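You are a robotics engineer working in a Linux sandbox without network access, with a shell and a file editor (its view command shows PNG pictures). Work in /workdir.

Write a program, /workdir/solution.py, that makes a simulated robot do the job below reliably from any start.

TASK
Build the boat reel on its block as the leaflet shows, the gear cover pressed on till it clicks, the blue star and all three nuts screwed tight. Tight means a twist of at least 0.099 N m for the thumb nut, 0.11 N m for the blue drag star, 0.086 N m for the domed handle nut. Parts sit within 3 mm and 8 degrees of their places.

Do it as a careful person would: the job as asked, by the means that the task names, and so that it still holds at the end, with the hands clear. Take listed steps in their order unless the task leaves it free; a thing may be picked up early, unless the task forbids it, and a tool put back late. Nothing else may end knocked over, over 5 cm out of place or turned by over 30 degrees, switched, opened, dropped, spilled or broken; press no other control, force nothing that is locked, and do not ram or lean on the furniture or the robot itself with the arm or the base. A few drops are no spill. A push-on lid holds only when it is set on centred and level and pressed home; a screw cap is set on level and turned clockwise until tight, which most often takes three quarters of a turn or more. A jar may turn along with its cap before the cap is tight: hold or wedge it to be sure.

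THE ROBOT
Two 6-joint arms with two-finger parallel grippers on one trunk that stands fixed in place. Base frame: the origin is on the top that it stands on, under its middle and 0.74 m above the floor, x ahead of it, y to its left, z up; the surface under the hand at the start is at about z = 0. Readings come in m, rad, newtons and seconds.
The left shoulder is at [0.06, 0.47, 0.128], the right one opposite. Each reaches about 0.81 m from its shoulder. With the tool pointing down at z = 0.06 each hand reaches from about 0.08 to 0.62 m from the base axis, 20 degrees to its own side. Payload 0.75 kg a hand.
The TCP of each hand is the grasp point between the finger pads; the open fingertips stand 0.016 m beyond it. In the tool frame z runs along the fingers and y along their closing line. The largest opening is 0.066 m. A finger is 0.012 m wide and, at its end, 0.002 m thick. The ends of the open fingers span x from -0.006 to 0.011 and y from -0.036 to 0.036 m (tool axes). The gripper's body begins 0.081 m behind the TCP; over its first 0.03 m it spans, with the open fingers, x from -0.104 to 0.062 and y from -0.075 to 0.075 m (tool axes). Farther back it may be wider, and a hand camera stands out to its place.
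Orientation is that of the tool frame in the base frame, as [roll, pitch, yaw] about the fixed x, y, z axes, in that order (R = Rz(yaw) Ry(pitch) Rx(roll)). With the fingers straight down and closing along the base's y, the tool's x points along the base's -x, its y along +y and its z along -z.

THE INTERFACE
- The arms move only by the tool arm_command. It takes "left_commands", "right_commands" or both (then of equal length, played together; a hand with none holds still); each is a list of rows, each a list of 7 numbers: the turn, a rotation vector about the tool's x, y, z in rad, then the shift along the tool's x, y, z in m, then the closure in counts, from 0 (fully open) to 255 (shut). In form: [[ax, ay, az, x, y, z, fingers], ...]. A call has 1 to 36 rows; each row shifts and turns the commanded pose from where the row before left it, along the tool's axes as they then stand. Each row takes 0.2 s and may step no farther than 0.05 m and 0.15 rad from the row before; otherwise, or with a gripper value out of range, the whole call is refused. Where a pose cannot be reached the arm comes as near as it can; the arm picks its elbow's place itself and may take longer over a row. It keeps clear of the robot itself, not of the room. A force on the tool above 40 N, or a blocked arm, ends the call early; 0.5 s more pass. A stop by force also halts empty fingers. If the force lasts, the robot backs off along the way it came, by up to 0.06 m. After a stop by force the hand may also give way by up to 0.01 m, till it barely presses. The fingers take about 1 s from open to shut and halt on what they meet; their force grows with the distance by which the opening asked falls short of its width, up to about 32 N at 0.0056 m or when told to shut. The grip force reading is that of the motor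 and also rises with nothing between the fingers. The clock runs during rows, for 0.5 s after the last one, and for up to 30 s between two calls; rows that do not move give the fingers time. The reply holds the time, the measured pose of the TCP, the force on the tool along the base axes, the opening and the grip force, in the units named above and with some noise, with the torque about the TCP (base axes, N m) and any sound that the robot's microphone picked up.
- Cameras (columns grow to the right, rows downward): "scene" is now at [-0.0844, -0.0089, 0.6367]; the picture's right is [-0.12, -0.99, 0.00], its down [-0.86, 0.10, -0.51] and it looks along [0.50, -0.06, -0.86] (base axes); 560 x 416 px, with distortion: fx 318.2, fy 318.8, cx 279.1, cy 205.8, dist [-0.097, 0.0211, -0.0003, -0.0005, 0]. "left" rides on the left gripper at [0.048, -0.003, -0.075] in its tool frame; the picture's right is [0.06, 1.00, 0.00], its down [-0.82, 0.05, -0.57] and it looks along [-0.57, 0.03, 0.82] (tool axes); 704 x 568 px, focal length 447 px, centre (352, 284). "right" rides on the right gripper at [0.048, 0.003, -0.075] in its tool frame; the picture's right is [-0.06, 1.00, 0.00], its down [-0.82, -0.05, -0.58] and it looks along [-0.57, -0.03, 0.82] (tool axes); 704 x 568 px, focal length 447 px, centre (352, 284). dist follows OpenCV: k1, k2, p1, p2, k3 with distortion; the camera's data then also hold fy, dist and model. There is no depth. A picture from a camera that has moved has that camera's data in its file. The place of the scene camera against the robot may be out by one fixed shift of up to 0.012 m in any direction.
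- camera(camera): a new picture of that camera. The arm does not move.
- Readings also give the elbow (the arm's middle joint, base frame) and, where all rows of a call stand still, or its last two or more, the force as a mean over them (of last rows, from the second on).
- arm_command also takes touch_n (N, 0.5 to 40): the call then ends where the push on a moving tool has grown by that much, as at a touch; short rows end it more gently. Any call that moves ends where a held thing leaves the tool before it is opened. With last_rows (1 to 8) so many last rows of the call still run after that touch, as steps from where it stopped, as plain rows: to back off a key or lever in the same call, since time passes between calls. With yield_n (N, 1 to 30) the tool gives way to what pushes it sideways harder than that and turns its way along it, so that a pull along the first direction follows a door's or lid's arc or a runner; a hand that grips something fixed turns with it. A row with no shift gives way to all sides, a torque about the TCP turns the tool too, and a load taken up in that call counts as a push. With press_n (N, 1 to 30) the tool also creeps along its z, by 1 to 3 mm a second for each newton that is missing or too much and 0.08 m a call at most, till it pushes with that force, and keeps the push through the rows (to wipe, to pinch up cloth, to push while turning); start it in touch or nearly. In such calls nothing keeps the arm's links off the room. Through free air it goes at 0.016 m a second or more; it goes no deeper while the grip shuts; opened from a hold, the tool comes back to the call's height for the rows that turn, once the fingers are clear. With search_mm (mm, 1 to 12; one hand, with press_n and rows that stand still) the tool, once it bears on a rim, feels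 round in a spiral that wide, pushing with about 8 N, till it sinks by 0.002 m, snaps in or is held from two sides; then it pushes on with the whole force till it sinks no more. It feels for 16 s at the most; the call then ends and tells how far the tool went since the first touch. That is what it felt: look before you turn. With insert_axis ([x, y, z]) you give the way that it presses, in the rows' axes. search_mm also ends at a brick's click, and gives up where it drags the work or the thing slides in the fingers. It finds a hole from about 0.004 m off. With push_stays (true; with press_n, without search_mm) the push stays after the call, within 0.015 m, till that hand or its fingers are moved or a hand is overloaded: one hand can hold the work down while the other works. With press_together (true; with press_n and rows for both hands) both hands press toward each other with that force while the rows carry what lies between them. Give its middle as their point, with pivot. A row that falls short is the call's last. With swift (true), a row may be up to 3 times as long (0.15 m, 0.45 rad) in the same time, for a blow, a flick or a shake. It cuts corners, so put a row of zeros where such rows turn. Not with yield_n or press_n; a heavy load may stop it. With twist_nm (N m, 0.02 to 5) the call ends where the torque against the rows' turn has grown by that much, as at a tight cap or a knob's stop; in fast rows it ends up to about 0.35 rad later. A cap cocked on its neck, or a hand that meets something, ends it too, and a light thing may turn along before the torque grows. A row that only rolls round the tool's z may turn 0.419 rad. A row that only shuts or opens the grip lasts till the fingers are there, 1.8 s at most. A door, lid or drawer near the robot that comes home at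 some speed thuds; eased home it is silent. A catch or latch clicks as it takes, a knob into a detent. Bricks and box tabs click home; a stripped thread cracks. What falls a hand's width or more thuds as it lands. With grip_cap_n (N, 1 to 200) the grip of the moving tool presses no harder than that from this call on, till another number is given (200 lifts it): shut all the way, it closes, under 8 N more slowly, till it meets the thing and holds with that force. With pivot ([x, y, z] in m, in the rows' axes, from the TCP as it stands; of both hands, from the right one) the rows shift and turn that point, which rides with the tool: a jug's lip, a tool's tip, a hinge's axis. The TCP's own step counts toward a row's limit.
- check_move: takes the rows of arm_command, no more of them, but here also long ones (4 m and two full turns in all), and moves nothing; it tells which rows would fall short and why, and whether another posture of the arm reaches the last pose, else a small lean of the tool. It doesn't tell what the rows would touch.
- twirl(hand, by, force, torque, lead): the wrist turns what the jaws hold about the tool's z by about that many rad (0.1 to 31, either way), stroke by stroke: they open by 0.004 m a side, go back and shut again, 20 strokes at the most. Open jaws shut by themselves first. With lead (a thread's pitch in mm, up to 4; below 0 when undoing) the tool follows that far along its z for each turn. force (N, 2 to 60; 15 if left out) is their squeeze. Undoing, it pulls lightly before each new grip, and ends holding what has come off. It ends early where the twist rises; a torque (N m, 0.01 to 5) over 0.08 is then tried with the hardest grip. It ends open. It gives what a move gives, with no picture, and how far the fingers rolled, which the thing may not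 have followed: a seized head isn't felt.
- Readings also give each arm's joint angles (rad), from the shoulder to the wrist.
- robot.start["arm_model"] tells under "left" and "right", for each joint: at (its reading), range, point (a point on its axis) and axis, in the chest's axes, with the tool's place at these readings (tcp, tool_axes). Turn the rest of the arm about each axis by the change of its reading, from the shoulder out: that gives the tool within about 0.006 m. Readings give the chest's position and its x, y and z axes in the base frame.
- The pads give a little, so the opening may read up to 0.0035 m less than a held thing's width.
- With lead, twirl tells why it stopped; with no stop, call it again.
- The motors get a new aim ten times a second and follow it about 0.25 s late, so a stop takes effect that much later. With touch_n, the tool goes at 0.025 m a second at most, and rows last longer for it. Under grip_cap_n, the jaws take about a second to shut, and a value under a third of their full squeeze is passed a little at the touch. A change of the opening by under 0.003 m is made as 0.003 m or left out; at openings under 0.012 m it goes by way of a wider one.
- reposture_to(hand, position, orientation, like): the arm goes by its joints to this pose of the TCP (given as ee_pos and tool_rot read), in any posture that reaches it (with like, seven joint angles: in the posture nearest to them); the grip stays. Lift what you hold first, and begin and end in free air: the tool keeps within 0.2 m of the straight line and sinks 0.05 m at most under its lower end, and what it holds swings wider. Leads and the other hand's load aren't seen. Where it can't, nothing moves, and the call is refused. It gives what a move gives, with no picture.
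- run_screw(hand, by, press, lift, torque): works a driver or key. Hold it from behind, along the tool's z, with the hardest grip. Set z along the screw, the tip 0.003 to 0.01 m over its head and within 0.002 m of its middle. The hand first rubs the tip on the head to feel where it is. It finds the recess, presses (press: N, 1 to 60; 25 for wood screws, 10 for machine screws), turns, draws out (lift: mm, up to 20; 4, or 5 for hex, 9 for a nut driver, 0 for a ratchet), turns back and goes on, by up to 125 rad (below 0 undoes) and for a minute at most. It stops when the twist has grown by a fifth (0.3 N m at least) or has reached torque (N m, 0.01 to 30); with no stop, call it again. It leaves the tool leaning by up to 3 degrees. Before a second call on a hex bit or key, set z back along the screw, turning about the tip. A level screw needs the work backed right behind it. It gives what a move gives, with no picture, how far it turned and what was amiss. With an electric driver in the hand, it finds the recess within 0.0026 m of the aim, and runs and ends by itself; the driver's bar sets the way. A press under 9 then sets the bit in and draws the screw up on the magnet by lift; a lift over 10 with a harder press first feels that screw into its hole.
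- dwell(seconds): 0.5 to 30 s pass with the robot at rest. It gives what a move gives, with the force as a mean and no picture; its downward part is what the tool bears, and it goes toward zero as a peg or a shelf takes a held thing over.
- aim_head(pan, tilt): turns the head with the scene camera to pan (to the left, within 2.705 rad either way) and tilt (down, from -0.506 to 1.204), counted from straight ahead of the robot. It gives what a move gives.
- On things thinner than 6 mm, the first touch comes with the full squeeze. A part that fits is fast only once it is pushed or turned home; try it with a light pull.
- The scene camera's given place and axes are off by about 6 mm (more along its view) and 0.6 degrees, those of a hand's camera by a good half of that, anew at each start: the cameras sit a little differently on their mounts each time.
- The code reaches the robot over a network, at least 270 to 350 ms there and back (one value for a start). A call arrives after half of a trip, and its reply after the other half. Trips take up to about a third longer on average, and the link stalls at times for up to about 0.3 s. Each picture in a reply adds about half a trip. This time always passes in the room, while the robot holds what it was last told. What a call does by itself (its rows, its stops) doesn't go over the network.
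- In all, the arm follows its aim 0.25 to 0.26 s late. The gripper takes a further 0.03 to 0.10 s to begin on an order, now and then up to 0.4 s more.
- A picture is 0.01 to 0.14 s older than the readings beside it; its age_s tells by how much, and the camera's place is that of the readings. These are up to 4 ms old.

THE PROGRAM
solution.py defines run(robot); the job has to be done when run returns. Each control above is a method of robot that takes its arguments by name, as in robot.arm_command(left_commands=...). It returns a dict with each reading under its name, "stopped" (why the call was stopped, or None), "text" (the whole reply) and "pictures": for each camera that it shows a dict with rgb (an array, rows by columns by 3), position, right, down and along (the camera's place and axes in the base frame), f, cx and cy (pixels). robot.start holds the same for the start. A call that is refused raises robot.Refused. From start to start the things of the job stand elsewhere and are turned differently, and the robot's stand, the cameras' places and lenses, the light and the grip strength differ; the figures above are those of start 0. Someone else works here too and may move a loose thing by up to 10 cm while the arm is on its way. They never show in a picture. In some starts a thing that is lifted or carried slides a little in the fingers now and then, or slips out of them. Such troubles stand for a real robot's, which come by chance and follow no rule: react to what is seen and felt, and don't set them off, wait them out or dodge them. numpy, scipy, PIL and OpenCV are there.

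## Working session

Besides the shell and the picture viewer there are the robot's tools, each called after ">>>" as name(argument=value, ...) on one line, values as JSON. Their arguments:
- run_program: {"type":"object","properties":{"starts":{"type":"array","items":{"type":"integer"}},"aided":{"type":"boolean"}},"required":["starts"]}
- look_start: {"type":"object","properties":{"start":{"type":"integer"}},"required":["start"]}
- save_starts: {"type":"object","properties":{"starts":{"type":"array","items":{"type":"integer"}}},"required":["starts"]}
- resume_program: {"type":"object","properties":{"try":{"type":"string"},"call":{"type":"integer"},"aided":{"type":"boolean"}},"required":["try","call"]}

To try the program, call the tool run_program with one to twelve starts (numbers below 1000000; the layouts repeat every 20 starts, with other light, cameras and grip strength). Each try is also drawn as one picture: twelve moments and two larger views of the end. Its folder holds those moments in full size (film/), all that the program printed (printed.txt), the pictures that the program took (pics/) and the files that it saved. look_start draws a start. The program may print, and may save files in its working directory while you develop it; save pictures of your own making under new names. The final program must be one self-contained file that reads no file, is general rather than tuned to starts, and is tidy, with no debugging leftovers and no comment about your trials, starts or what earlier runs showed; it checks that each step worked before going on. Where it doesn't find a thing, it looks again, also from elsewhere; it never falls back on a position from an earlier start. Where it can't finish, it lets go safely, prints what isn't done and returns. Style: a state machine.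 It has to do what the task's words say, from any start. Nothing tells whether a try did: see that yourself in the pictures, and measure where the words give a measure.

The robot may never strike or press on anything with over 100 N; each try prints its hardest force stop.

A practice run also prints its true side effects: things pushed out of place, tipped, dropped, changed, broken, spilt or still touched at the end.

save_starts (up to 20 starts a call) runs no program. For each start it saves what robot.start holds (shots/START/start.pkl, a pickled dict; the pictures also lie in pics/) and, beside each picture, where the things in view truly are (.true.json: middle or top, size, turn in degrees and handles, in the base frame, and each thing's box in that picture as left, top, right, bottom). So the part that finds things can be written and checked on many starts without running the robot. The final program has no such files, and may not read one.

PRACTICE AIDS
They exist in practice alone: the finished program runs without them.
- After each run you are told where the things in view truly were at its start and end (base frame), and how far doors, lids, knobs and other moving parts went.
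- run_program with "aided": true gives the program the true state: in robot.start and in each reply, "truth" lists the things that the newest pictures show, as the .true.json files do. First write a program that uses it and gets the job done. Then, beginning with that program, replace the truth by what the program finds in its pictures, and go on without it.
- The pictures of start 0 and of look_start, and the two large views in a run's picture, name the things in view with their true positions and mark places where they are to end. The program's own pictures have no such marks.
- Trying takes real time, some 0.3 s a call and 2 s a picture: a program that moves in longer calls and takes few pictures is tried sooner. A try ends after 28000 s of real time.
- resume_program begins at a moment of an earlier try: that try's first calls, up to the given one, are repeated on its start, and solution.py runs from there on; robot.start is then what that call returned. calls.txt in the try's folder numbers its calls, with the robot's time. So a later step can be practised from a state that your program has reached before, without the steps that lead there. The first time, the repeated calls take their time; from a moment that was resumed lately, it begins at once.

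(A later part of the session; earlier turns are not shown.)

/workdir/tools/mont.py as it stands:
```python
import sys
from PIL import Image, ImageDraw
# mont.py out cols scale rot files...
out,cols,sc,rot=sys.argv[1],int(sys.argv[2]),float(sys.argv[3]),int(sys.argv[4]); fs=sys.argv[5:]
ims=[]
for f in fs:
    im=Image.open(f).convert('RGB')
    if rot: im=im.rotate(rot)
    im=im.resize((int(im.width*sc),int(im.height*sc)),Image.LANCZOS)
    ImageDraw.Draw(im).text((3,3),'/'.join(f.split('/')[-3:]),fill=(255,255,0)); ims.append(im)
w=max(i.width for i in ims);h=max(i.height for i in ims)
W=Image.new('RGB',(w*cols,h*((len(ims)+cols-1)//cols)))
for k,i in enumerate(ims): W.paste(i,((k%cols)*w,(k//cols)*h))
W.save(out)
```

View /workdir/pics/m.png

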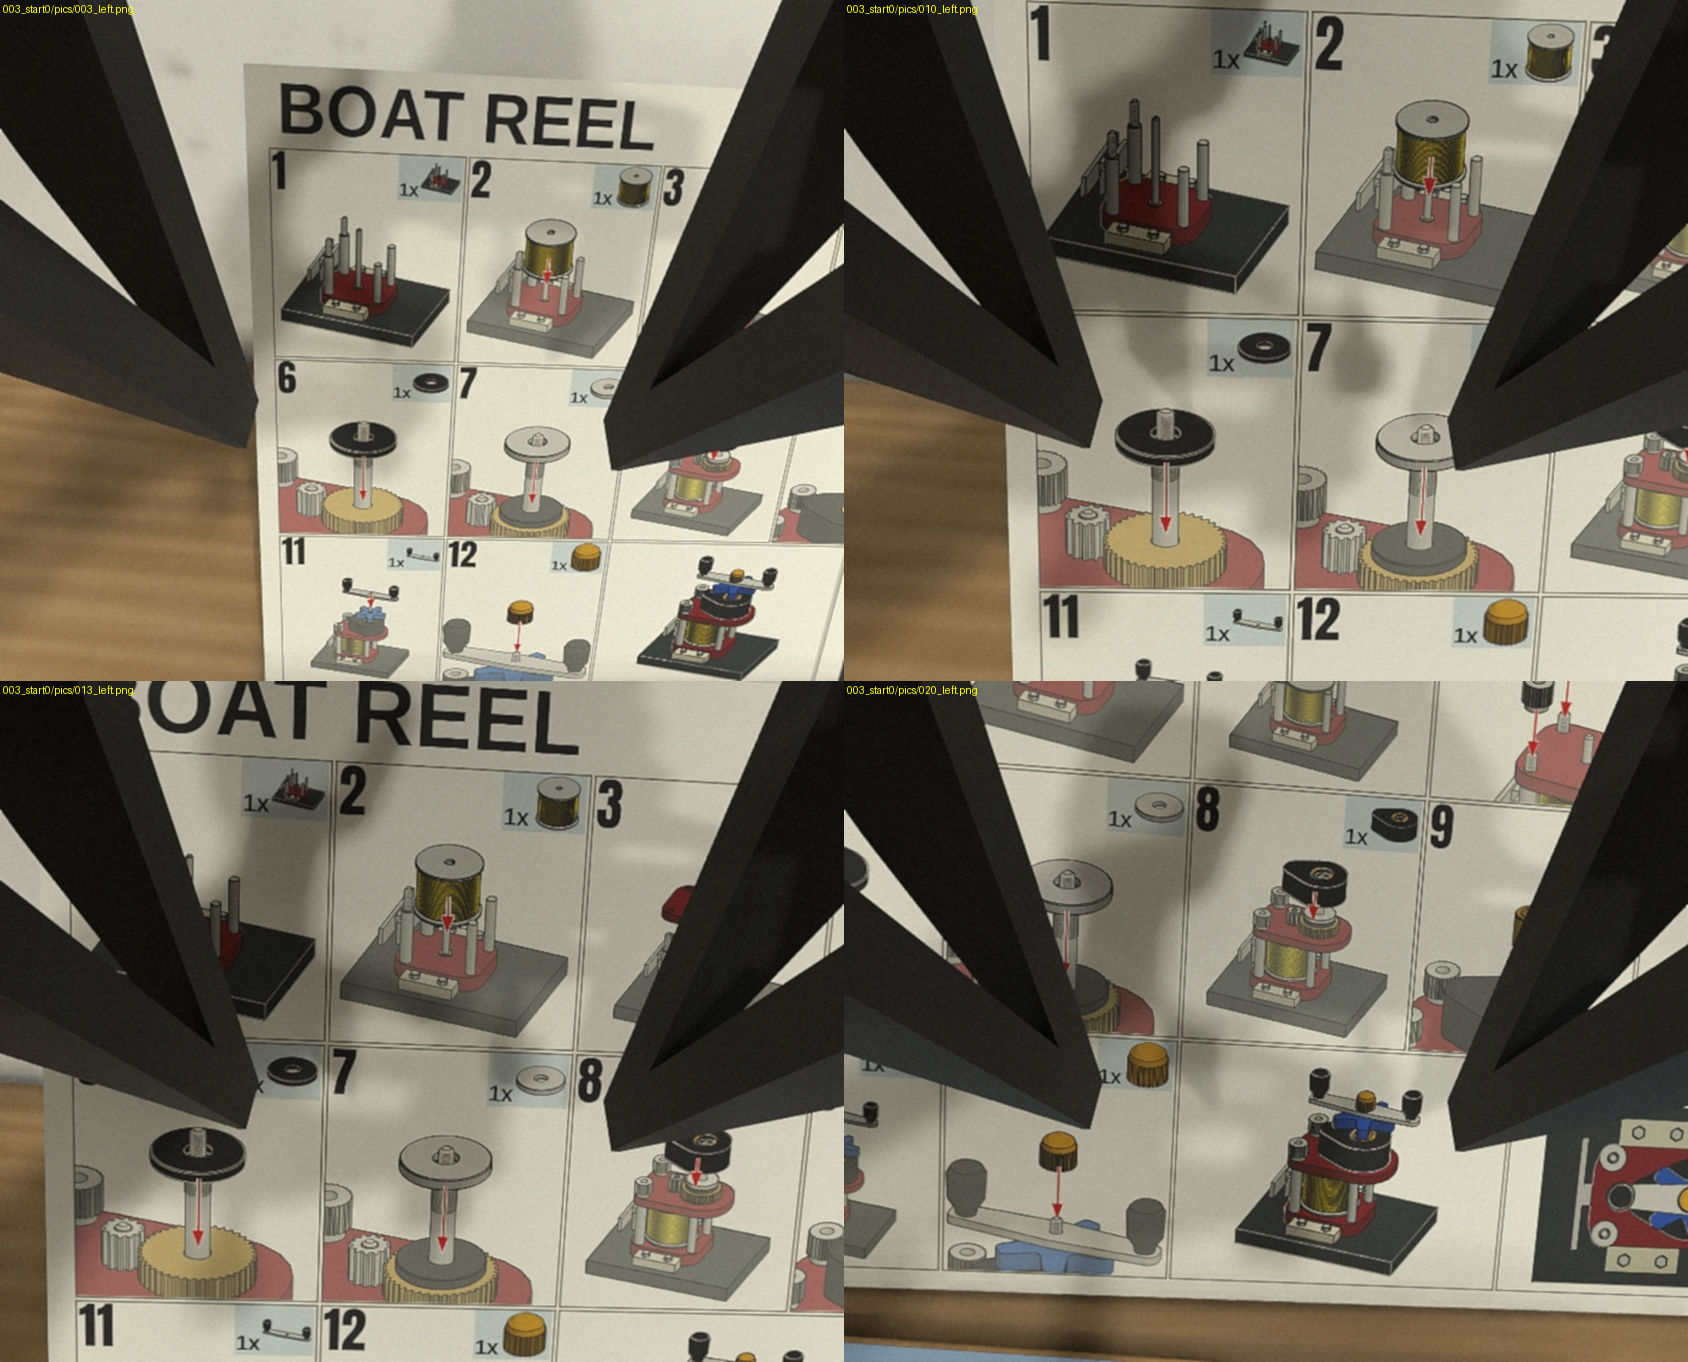

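```bash
cd /workdir; mkdir -p dev; cat > dev/xlib.py <<'E'
import numpy as np, pickle, os, sys, time
from scipy.spatial.transform import Rotation as Ro
np.set_printoptions(precision=4,suppress=True,linewidth=160)
DOWN=np.diag([-1.,1,-1])
def Rv(v): return Ro.from_rotvec(v).as_matrix()
def Rz(a): return Rv([0,0,a])
def Ry(a): return Rv([0,a,0])
def Rx(a): return Rv([a,0,0])
def R_of(r,h): return Ro.from_euler('xyz',r[h+'_tool_rot']).as_matrix()
def rows_to(p0,R0,p1,R1,g,step=0.04,astep=0.14):
    rv=Ro.from_matrix(R0.T@R1).as_rotvec()
    n=max(1,int(np.ceil(max(np.linalg.norm(p1-p0)/step,np.linalg.norm(rv)/astep))))
    rows=[];R=R0
    for i in range(n):
        rows.append(list(rv/n)+list(R.T@(p1-p0)/n)+[g]); R=R@Rv(rv/n)
    return [[float(x) for x in r] for r in rows]
class X:
    def __init__(s,robot):
        s.robot=robot; s.r=robot.start; s.log=[]; s.n=0
        s.cmd={h:(np.array(s.r[h+'_ee_pos']),R_of(s.r,h)) for h in ('left','right')}
        s.g={'left':0,'right':0}
    def call(s,name,**kw):
        r=getattr(s.robot,name)(**kw); s.n+=1
        if 'left_ee_pos' in r: s.r=r
        s.log.append((name,kw,{k:v for k,v in r.items() if k!='pictures'},r.get('pictures'),{k:v for k,v in s.r.items() if k not in('pictures','text')}))
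        return r
    def go(s,h,p,R,g=None,step=0.04,extra=0,quiet=False,**kw):
        if g is not None: s.g[h]=g
        p=np.array(p,float); p0,R0=s.cmd[h]
        rows=rows_to(p0,R0,p,R,s.g[h],step)+[[0,0,0,0,0,0,s.g[h]]]*extra
        for i in range(0,len(rows),36): r=s.call('arm_command',**{h+'_commands':rows[i:i+36]},**kw)
        s.cmd[h]=(p,R)
        if not quiet: print(s.n,'go',h,p,'err',((np.array(r[h+'_ee_pos'])-p)*1e3).round(1),np.degrees(Ro.from_matrix(R_of(r,h)@R.T).as_rotvec()).round(1),r[h+'_ft_force'],r['t'],r['stopped'],r[h+'_finger_gap'])
        return r
    def pic(s,h):
        r=s.call('camera',camera=h); return r['pictures'][h]
    def save(s,name='log.pkl'): pickle.dump(s.log,open(name,'wb'))
E
cat > solution.py <<'E'
import sys; sys.path.insert(0,'/workdir/dev')
from xlib import *
def run(robot):
    x=X(robot)
    x.go('left',[0.22,0.25,0.22],DOWN)
    x.go('right',[0.25,-0.2,0.22],DOWN)
    Rl=Ry(-0.35)@DOWN
    for p in ([0.43,-0.07,0.24],[0.44,-0.19,0.24],[0.40,-0.2,0.15]):
        x.go('right',p,Rl); x.pic('right')
    x.go('right',[0.2,-0.1,0.17],DOWN)
    for i in range(3): x.go('right',[0.2,-0.1,0.17],DOWN)
    for ax in range(3):
        p=np.array([0.2,-0.1,0.17])
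        for k in (1,2,3,4,5,6,5,4,3,2,1,0):
            q=p.copy(); q[ax]+=k*0.001
            x.go('right',q,DOWN)
    x.go('right',[0.2,-0.1,0.17],DOWN,extra=10)
    # frame views
    F=np.array([0.18,-0.008,0.14])
    for a in (0,0.785,1.57,2.3):
        R=Rz(a)@DOWN
        x.go('right',F+Rz(a)@[0.02,0,0],R); x.pic('right')
    x.go('right',F,DOWN)
    for a in (-0.785,-1.5):
        R=Rz(a)@DOWN
        x.go('right',F+Rz(a)@[0.02,0,0],R); x.pic('right')
    x.go('right',[0.2,-0.2,0.2],DOWN)
    for p in ([0.14,-0.196,0.06],[0.263,-0.303,0.07],[0.32,-0.15,0.08],[0.325,0,0.06]):
        x.go('right',np.array(p)+[0.01,0,0.06],DOWN,quiet=True);x.go('right',np.array(p)+[0.01,0,0],DOWN); x.pic('right');x.go('right',np.array(p)+[0.01,0,0.06],DOWN,quiet=True)
    x.go('right',[0.2,-0.25,0.2],DOWN)
    for p in ([0.24,0.178,0.11],[0.33,0.17,0.06],[0.30,0.049,0.06],[0.141,0.324,0.08]):
        x.go('left',np.array(p)+[0.01,0,0.08],DOWN,quiet=True);x.go('left',np.array(p)+[0.01,0,0],DOWN); x.pic('left');x.go('left',np.array(p)+[0.01,0,0.08],DOWN,quiet=True)
    x.save()
E
```

```text
(no output)
```

>>> run_program(starts=[3])

```text
start 3: the program ran to its end; ended at 121 s after 96 calls; force stops 0; side effects: none; picture: runs/004_start3/film.png
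truly, at the start (base frame, m): spool with yellow line middle [0.141, 0.334, 0.02], turned 88.0 degrees; side plate middle [0.24, 0.178, 0.053], turned -90.0 degrees; steel pinion middle [0.3, 0.049, 0.021], turned 58.0 degrees; brass main gear middle [0.33, 0.17, 0.019], turned -90.0 degrees; black drag disc middle [0.325, 0.085, 0.023], turned -90.0 degrees; steel drag disc middle [0.325, 0.0, 0.023], turned -90.0 degrees; brass spacer sleeve middle [0.169, 0.085, 0.022], turned 119.0 degrees; crank handle middle [0.32, -0.15, 0.034], turned -90.0 degrees; thumb nut middle [0.072, -0.122, 0.008], turned -120.0 degrees; thumb nut middle [0.12, 0.303, 0.008], turned -149.0 degrees; black gear cover middle [0.263, -0.303, 0.018], turned 103.0 degrees; blue drag star middle [0.14, -0.196, 0.026], turned -90.0 degrees; domed handle nut middle [0.093, -0.078, 0.021], turned -177.0 degrees; boat reel leaflet middle [0.518, -0.056, 0.133], turned -93.0 degrees
truly, at the end (base frame, m): spool with yellow line middle [0.141, 0.334, 0.02], turned 88.0 degrees; side plate middle [0.24, 0.178, 0.053], turned -90.0 degrees; steel pinion middle [0.3, 0.049, 0.021], turned 58.0 degrees; brass main gear middle [0.33, 0.17, 0.019], turned -90.0 degrees; black drag disc middle [0.325, 0.085, 0.023], turned -90.0 degrees; steel drag disc middle [0.325, 0.0, 0.023], turned -90.0 degrees; brass spacer sleeve middle [0.169, 0.085, 0.022], turned 119.0 degrees; crank handle middle [0.32, -0.15, 0.034], turned -90.0 degrees; thumb nut middle [0.072, -0.122, 0.008], turned -120.0 degrees; thumb nut middle [0.12, 0.303, 0.008], turned -149.0 degrees; black gear cover middle [0.263, -0.303, 0.018], turned 103.0 degrees; blue drag star middle [0.14, -0.196, 0.026], turned -90.0 degrees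; domed handle nut middle [0.093, -0.078, 0.021], turned -177.0 degrees; boat reel frame middle [0.18, -0.008, 0.061], turned -90.0 degrees; boat reel board middle [0.24, 0.0, 0.013], turned -90.0 degrees; boat reel leaflet middle [0.518, -0.056, 0.133], turned -93.0 degrees
2  0. ] [0.7, 3.3, -2.0] 49.4 None 0.066
44 go right [ 0.2   -0.1    0.174] err [ 0.3 -1.3 -8.8] [-1.9 -0.3  0. ] [2.0, 4.4, -1.1] 50.5 None 0.066
45 go right [ 0.2   -0.1    0.173] err [ 0.5 -0.3 -7.7] [-1.7 -0.3  0. ] [1.8, 7.2, 0.9] 51.5 None 0.066
46 go right [ 0.2   -0.1    0.172] err [ 0.6  0.1 -6.6] [-1.5 -0.4  0. ] [2.3, 6.0, 0.8] 52.6 None 0.066
47 go right [ 0.2   -0.1    0.171] err [ 1.   0.4 -5.6] [-1.3 -0.5 -0. ] [2.9, 8.7, 2.5] 53.6 None 0.066
48 go right [ 0.2  -0.1   0.17] err [ 1.1  0.8 -4.6] [-1.2 -0.5 -0. ] [2.8, 7.1, 2.8] 54.7 None 0.066
49 go right [ 0.2  -0.1   0.17] err [ 1.1  0.6 -4.9] [-1.2 -0.5 -0. ] [2.7, 5.7, 2.4] 57.8 None 0.066
50 go right [ 0.2   -0.008  0.14 ] err [ 0.8 -3.4 -5. ] [-1.1 -0.6  0.1] [-3.6, -15.1, -4.1] 59.2 None 0.066
52 go right [0.1941 0.0061 0.14  ] err [ 1.8 -2.4 -5.2] [-1.2 -0.7 -0.5] [-4.8, -14.3, -3.3] 61.8 None 0.066
54 go right [0.18  0.012 0.14 ] err [ 2.1 -2.4 -5.7] [-0.9 -0.7 -0.4] [-4.3, -16.9, -4.0] 64.4 None 0.066
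56 go right [0.1667 0.0069 0.14  ] err [10.9  2.2 -9.3] [ -1.2  -0.8 -22.9] [3.4, 10.0, 2.8] 66.6 None 0.066
58 go right [ 0.18  -0.008  0.14 ] err [  0.4  -0.3 -14.9] [ -2.1  -0.8 -22.1] [4.4, 19.7, 1.9] 71.4 None 0.066
59 go right [ 0.1941 -0.0221  0.14  ] err [ -5.6  -4.5 -13.9] [ -1.8  -0.7 -22.1] [5.4, 18.2, 1.4] 73.4 None 0.066
61 go right [ 0.1814 -0.0279  0.14  ] err [ -1.   -0.3 -13.1] [ -1.7  -0.4 -13.9] [3.4, 16.8, 0.9] 76.0 None 0.066
63 go right [ 0.2 -0.2  0.2] err [-45.1   2.7  -3.4] [ -0.8  -0.4 -14.6] [2.5, 9.6, 2.2] 79.6 None 0.066
65 go right [ 0.15  -0.196  0.06 ] err [-22.4   6.4  35.1] [ -0.2  -0.5 -14.4] [-0.9, 1.7, 4.8] 82.1 None 0.066
69 go right [ 0.273 -0.303  0.07 ] err [-53.1 -22.   36.4] [ -0.   -0.5 -14.5] [0.3, 0.7, 5.3] 87.0 None 0.066
73 go right [ 0.33 -0.15  0.08] err [-16.9 -40.1  35.8] [ -0.1  -0.4 -14.4] [1.0, 1.5, 3.8] 91.8 None 0.066
77 go right [0.335 0.    0.06 ] err [ 19.8 -45.7  35.6] [ -0.3  -0.4 -14.3] [1.9, 1.6, 4.5] 96.5 None 0.066
80 go right [ 0.2  -0.25  0.2 ] err [-36.1  -1.7  30.8] [ -0.4  -0.4 -14.5] [4.1, 7.7, 3.2] 100.8 None 0.066
82 go left [0.25  0.178 0.11 ] err [2.  0.8 4.4] [ 0.2 -0.3 -0.2] [1.2, -1.9, 4.4] 103.5 None 0.066
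86 go left [0.34 0.17 0.06] err [ 1.8 -1.   3.8] [ 0.1 -0.5  0. ] [0.6, -1.5, 4.7] 108.2 None 0.066
90 go left [0.31  0.049 0.06 ] err [ 0.9 -0.7  3.5] [ 0.2 -0.5 -0.2] [1.4, -1.9, 4.7] 113.3 None 0.066
94 go left [0.151 0.324 0.08 ] err [ 0.8 -0.5  3.4] [-0.1 -0.7 -0.1] [0.3, -1.2, 4.7] 119.0 None 0.066
```

```bash
cd /workdir; head -46 runs/004_start3/printed.txt | cut -d' ' -f1,4- ; ls runs/004_start3/pics/*.png | xargs -n1 basename | tr '\n' ' '; P=runs/004_start3/pics; python3 tools/mont.py pics/m.png 2 1.2 180 $(ls $P/*right.png | sed -n 2,5p)
```

```text
1 [0.22 0.25 0.22] err [1.6 1.1 2.8] [ 0.2 -0.4 -0.2] [0.8, -0.6, 5.4] 2.0 None 0.066
2 [ 0.25 -0.2   0.22] err [-1.7 -2.7 -2.2] [-0.6 -0.1  0.3] [-5.0, -8.6, -5.5] 4.5 None 0.066
3 [ 0.43 -0.07  0.24] err [-2.5  1.8 -3.7] [-0.7  0.2 -0. ] [-12.3, -15.5, -8.9] 6.5 None 0.066
5 [ 0.44 -0.19  0.24] err [ 1.7  1.4 -7.5] [-1.1  0.5 -0.4] [11.3, 12.0, 5.8] 8.7 None 0.066
7 [ 0.4  -0.2   0.15] err [ 1.3  0.4 -6.9] [-1.1  0.6 -0.3] [10.4, 10.3, 1.3] 10.7 None 0.066
9 [ 0.2  -0.1   0.17] err [ 0.8 -2.7 -4. ] [-0.9 -0.8  0.4] [-4.5, -11.5, -4.7] 13.4 None 0.066
10 [ 0.2  -0.1   0.17] err [ 0.5 -2.2 -3.9] [-0.9 -0.7  0.3] [-3.9, -10.7, -4.1] 14.5 None 0.066
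11 [ 0.2  -0.1   0.17] err [ 0.6 -2.  -3.8] [-0.9 -0.7  0.3] [-4.2, -10.0, -3.8] 15.6 None 0.066
12 [ 0.2  -0.1   0.17] err [ 0.6 -1.9 -3.7] [-0.8 -0.7  0.3] [-3.4, -8.9, -3.1] 16.6 None 0.066
13 [ 0.201 -0.1    0.17 ] err [-0.3 -1.9 -3.6] [-0.8 -0.7  0.3] [-3.0, -8.8, -3.5] 17.7 None 0.066
14 [ 0.202 -0.1    0.17 ] err [-0.3 -2.  -3.4] [-0.9 -0.7  0.2] [-3.4, -11.7, -5.1] 18.7 None 0.066
15 [ 0.203 -0.1    0.17 ] err [-0.7 -1.5 -3.5] [-0.9 -0.7  0.1] [-4.3, -10.2, -4.3] 19.8 None 0.066
16 [ 0.204 -0.1    0.17 ] err [-0.  -1.9 -3.2] [-0.9 -0.7  0. ] [-3.4, -9.7, -3.0] 20.9 None 0.066
17 [ 0.205 -0.1    0.17 ] err [ 0.1 -2.3 -3.3] [-0.9 -0.7  0. ] [-5.6, -10.0, -3.4] 21.9 None 0.066
18 [ 0.206 -0.1    0.17 ] err [-0.2 -1.7 -3.4] [-0.9 -0.7  0. ] [-5.4, -11.3, -4.8] 23.0 None 0.066
19 [ 0.205 -0.1    0.17 ] err [ 0.9 -1.6 -3.4] [-0.9 -0.7  0. ] [-2.5, -4.8, -1.2] 24.0 None 0.066
20 [ 0.204 -0.1    0.17 ] err [ 1.9 -1.5 -3.3] [-0.9 -0.7  0. ] [-0.8, -2.1, -1.5] 25.1 None 0.066
21 [ 0.203 -0.1    0.17 ] err [ 2.5 -1.3 -3.3] [-0.9 -0.7  0. ] [-1.5, -5.3, -1.9] 26.2 None 0.066
22 [ 0.202 -0.1    0.17 ] err [ 3.4 -1.3 -3.3] [-0.9 -0.7  0. ] [-0.2, -1.3, 0.3] 27.2 None 0.066
23 [ 0.201 -0.1    0.17 ] err [ 3.  -0.6 -3.3] [-0.9 -0.7  0. ] [1.2, 1.9, 1.8] 28.3 None 0.066
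24 [ 0.2  -0.1   0.17] err [ 2.7 -0.5 -3.5] [-0.9 -0.7  0. ] [2.2, 1.7, 1.8] 29.4 None 0.066
25 [ 0.2   -0.099  0.17 ] err [ 2.4 -1.5 -3.6] [-0.9 -0.6  0. ] [0.7, -1.4, 1.0] 30.4 None 0.066
26 [ 0.2   -0.098  0.17 ] err [ 2.4 -2.5 -3.6] [-0.9 -0.6  0. ] [-1.8, -6.2, -2.4] 31.5 None 0.066
27 [ 0.2   -0.097  0.17 ] err [ 2.  -3.1 -3.8] [-0.9 -0.6  0. ] [-3.9, -10.8, -4.1] 32.5 None 0.066
28 [ 0.2   -0.096  0.17 ] err [ 1.6 -2.8 -4.2] [-0.9 -0.6  0. ] [-4.1, -11.7, -4.9] 33.6 None 0.066
29 [ 0.2   -0.095  0.17 ] err [ 1.6 -3.6 -4. ] [-0.9 -0.6  0. ] [-3.7, -10.5, -4.2] 34.6 None 0.066
30 [ 0.2   -0.094  0.17 ] err [ 2.2 -2.7 -4.3] [-0.9 -0.6  0. ] [-4.0, -11.3, -4.6] 35.7 None 0.066
31 [ 0.2   -0.095  0.17 ] err [ 1.9 -1.5 -3.8] [-0.9 -0.6  0. ] [-2.8, -6.8, -2.7] 36.7 None 0.066
32 [ 0.2   -0.096  0.17 ] err [ 1.8 -0.3 -3.7] [-0.9 -0.6  0. ] [1.3, 1.8, 2.1] 37.8 None 0.066
33 [ 0.2   -0.097  0.17 ] err [ 1.7  0.7 -3.8] [-0.9 -0.6  0. ] [1.8, 6.3, 3.1] 38.8 None 0.066
34 [ 0.2   -0.098  0.17 ] err [ 1.4  0.6 -4.9] [-1.1 -0.6  0. ] [3.6, 9.2, 3.6] 39.9 None 0.066
35 [ 0.2   -0.099  0.17 ] err [ 1.1  0.8 -5.8] [-1.3 -0.5  0. ] [4.3, 10.2, 3.0] 41.0 None 0.066
36 [ 0.2  -0.1   0.17] err [ 0.9  0.7 -7.2] [-1.5 -0.4  0. ] [4.9, 11.9, 3.1] 42.0 None 0.066
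37 [ 0.2   -0.1    0.171] err [ 0.9  0.6 -8.3] [-1.5 -0.4  0. ] [2.7, 9.2, 0.8] 43.1 None 0.066
38 [ 0.2   -0.1    0.172] err [ 0.9  0.5 -9.2] [-1.5 -0.4  0. ] [1.5, 6.1, -2.0] 44.1 None 0.066
39 [ 0.2   -0.1    0.173] err [  0.5   0.1 -10.4] [-1.5 -0.4  0. ] [0.5, 5.0, -2.9] 45.2 None 0.066
40 [ 0.2   -0.1    0.174] err [  0.3  -0.5 -10.8] [-1.7 -0.3  0. ] [-0.1, 0.5, -4.6] 46.2 None 0.066
41 [ 0.2   -0.1    0.175] err [  0.1  -1.2 -11.5] [-1.9 -0.2 -0. ] [0.0, 2.6, -6.0] 47.3 None 0.066
42 [ 0.2   -0.1    0.176] err [  0.1  -1.6 -11.3] [-2.  -0.2 -0. ] [-0.9, -1.0, -6.5] 48.4 None 0.066
43 [ 0.2   -0.1    0.175] err [  0.2  -1.5 -10. ] [-1.9 -0.2  0. ] [0.7, 3.3, -2.0] 49.4 None 0.066
44 [ 0.2   -0.1    0.174] err [ 0.3 -1.3 -8.8] [-1.9 -0.3  0. ] [2.0, 4.4, -1.1] 50.5 None 0.066
45 [ 0.2   -0.1    0.173] err [ 0.5 -0.3 -7.7] [-1.7 -0.3  0. ] [1.8, 7.2, 0.9] 51.5 None 0.066
46 [ 0.2   -0.1    0.172] err [ 0.6  0.1 -6.6] [-1.5 -0.4  0. ] [2.3, 6.0, 0.8] 52.6 None 0.066
47 [ 0.2   -0.1    0.171] err [ 1.   0.4 -5.6] [-1.3 -0.5 -0. ] [2.9, 8.7, 2.5] 53.6 None 0.066
48 [ 0.2  -0.1   0.17] err [ 1.1  0.8 -4.6] [-1.2 -0.5 -0. ] [2.8, 7.1, 2.8] 54.7 None 0.066
49 [ 0.2  -0.1   0.17] err [ 1.1  0.6 -4.9] [-1.2 -0.5 -0. ] [2.7, 5.7, 2.4] 57.8 None 0.066
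000_left.png 000_right.png 000_scene.png 005_right.png 007_right.png 009_right.png 061_right.png 063_right.png 066_right.png 068_right.png 072_right.png 074_right.png 079_right.png 084_right.png 089_right.png 093_right.png 100_left.png 105_left.png 109_left.png 114_left.png 
```

View /workdir/pics/m.png

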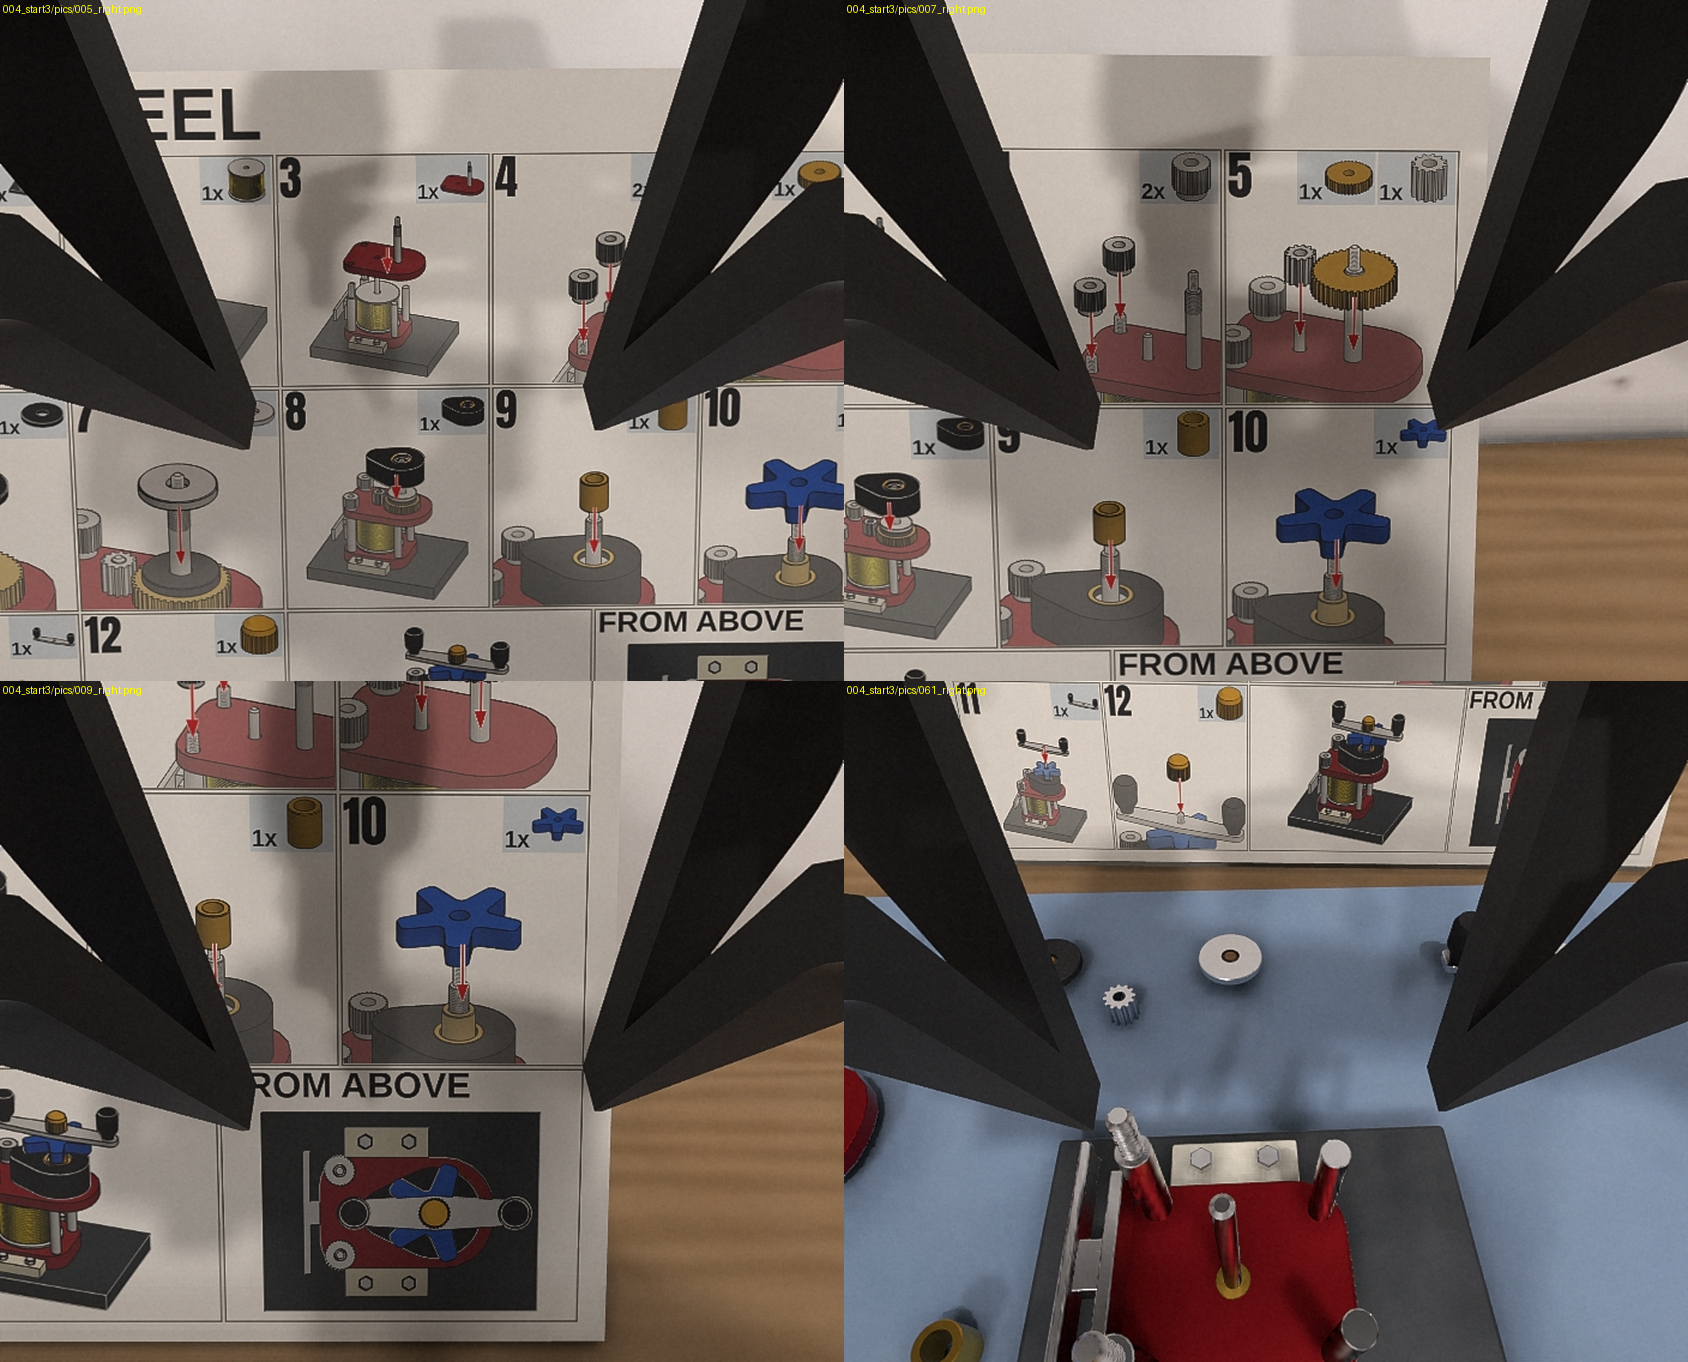

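```bash
cd /workdir; P=runs/004_start3/pics; python3 tools/mont.py pics/m.png 3 1 0 $P/063_right.png $P/066_right.png $P/068_right.png $P/072_right.png $P/074_right.png $P/079_right.png;  python3 tools/mont.py pics/m2.png 3 1 0 $P/084_right.png $P/089_right.png $P/100_left.png $P/105_left.png $P/109_left.png $P/114_left.png
```

```text
(no output)
```

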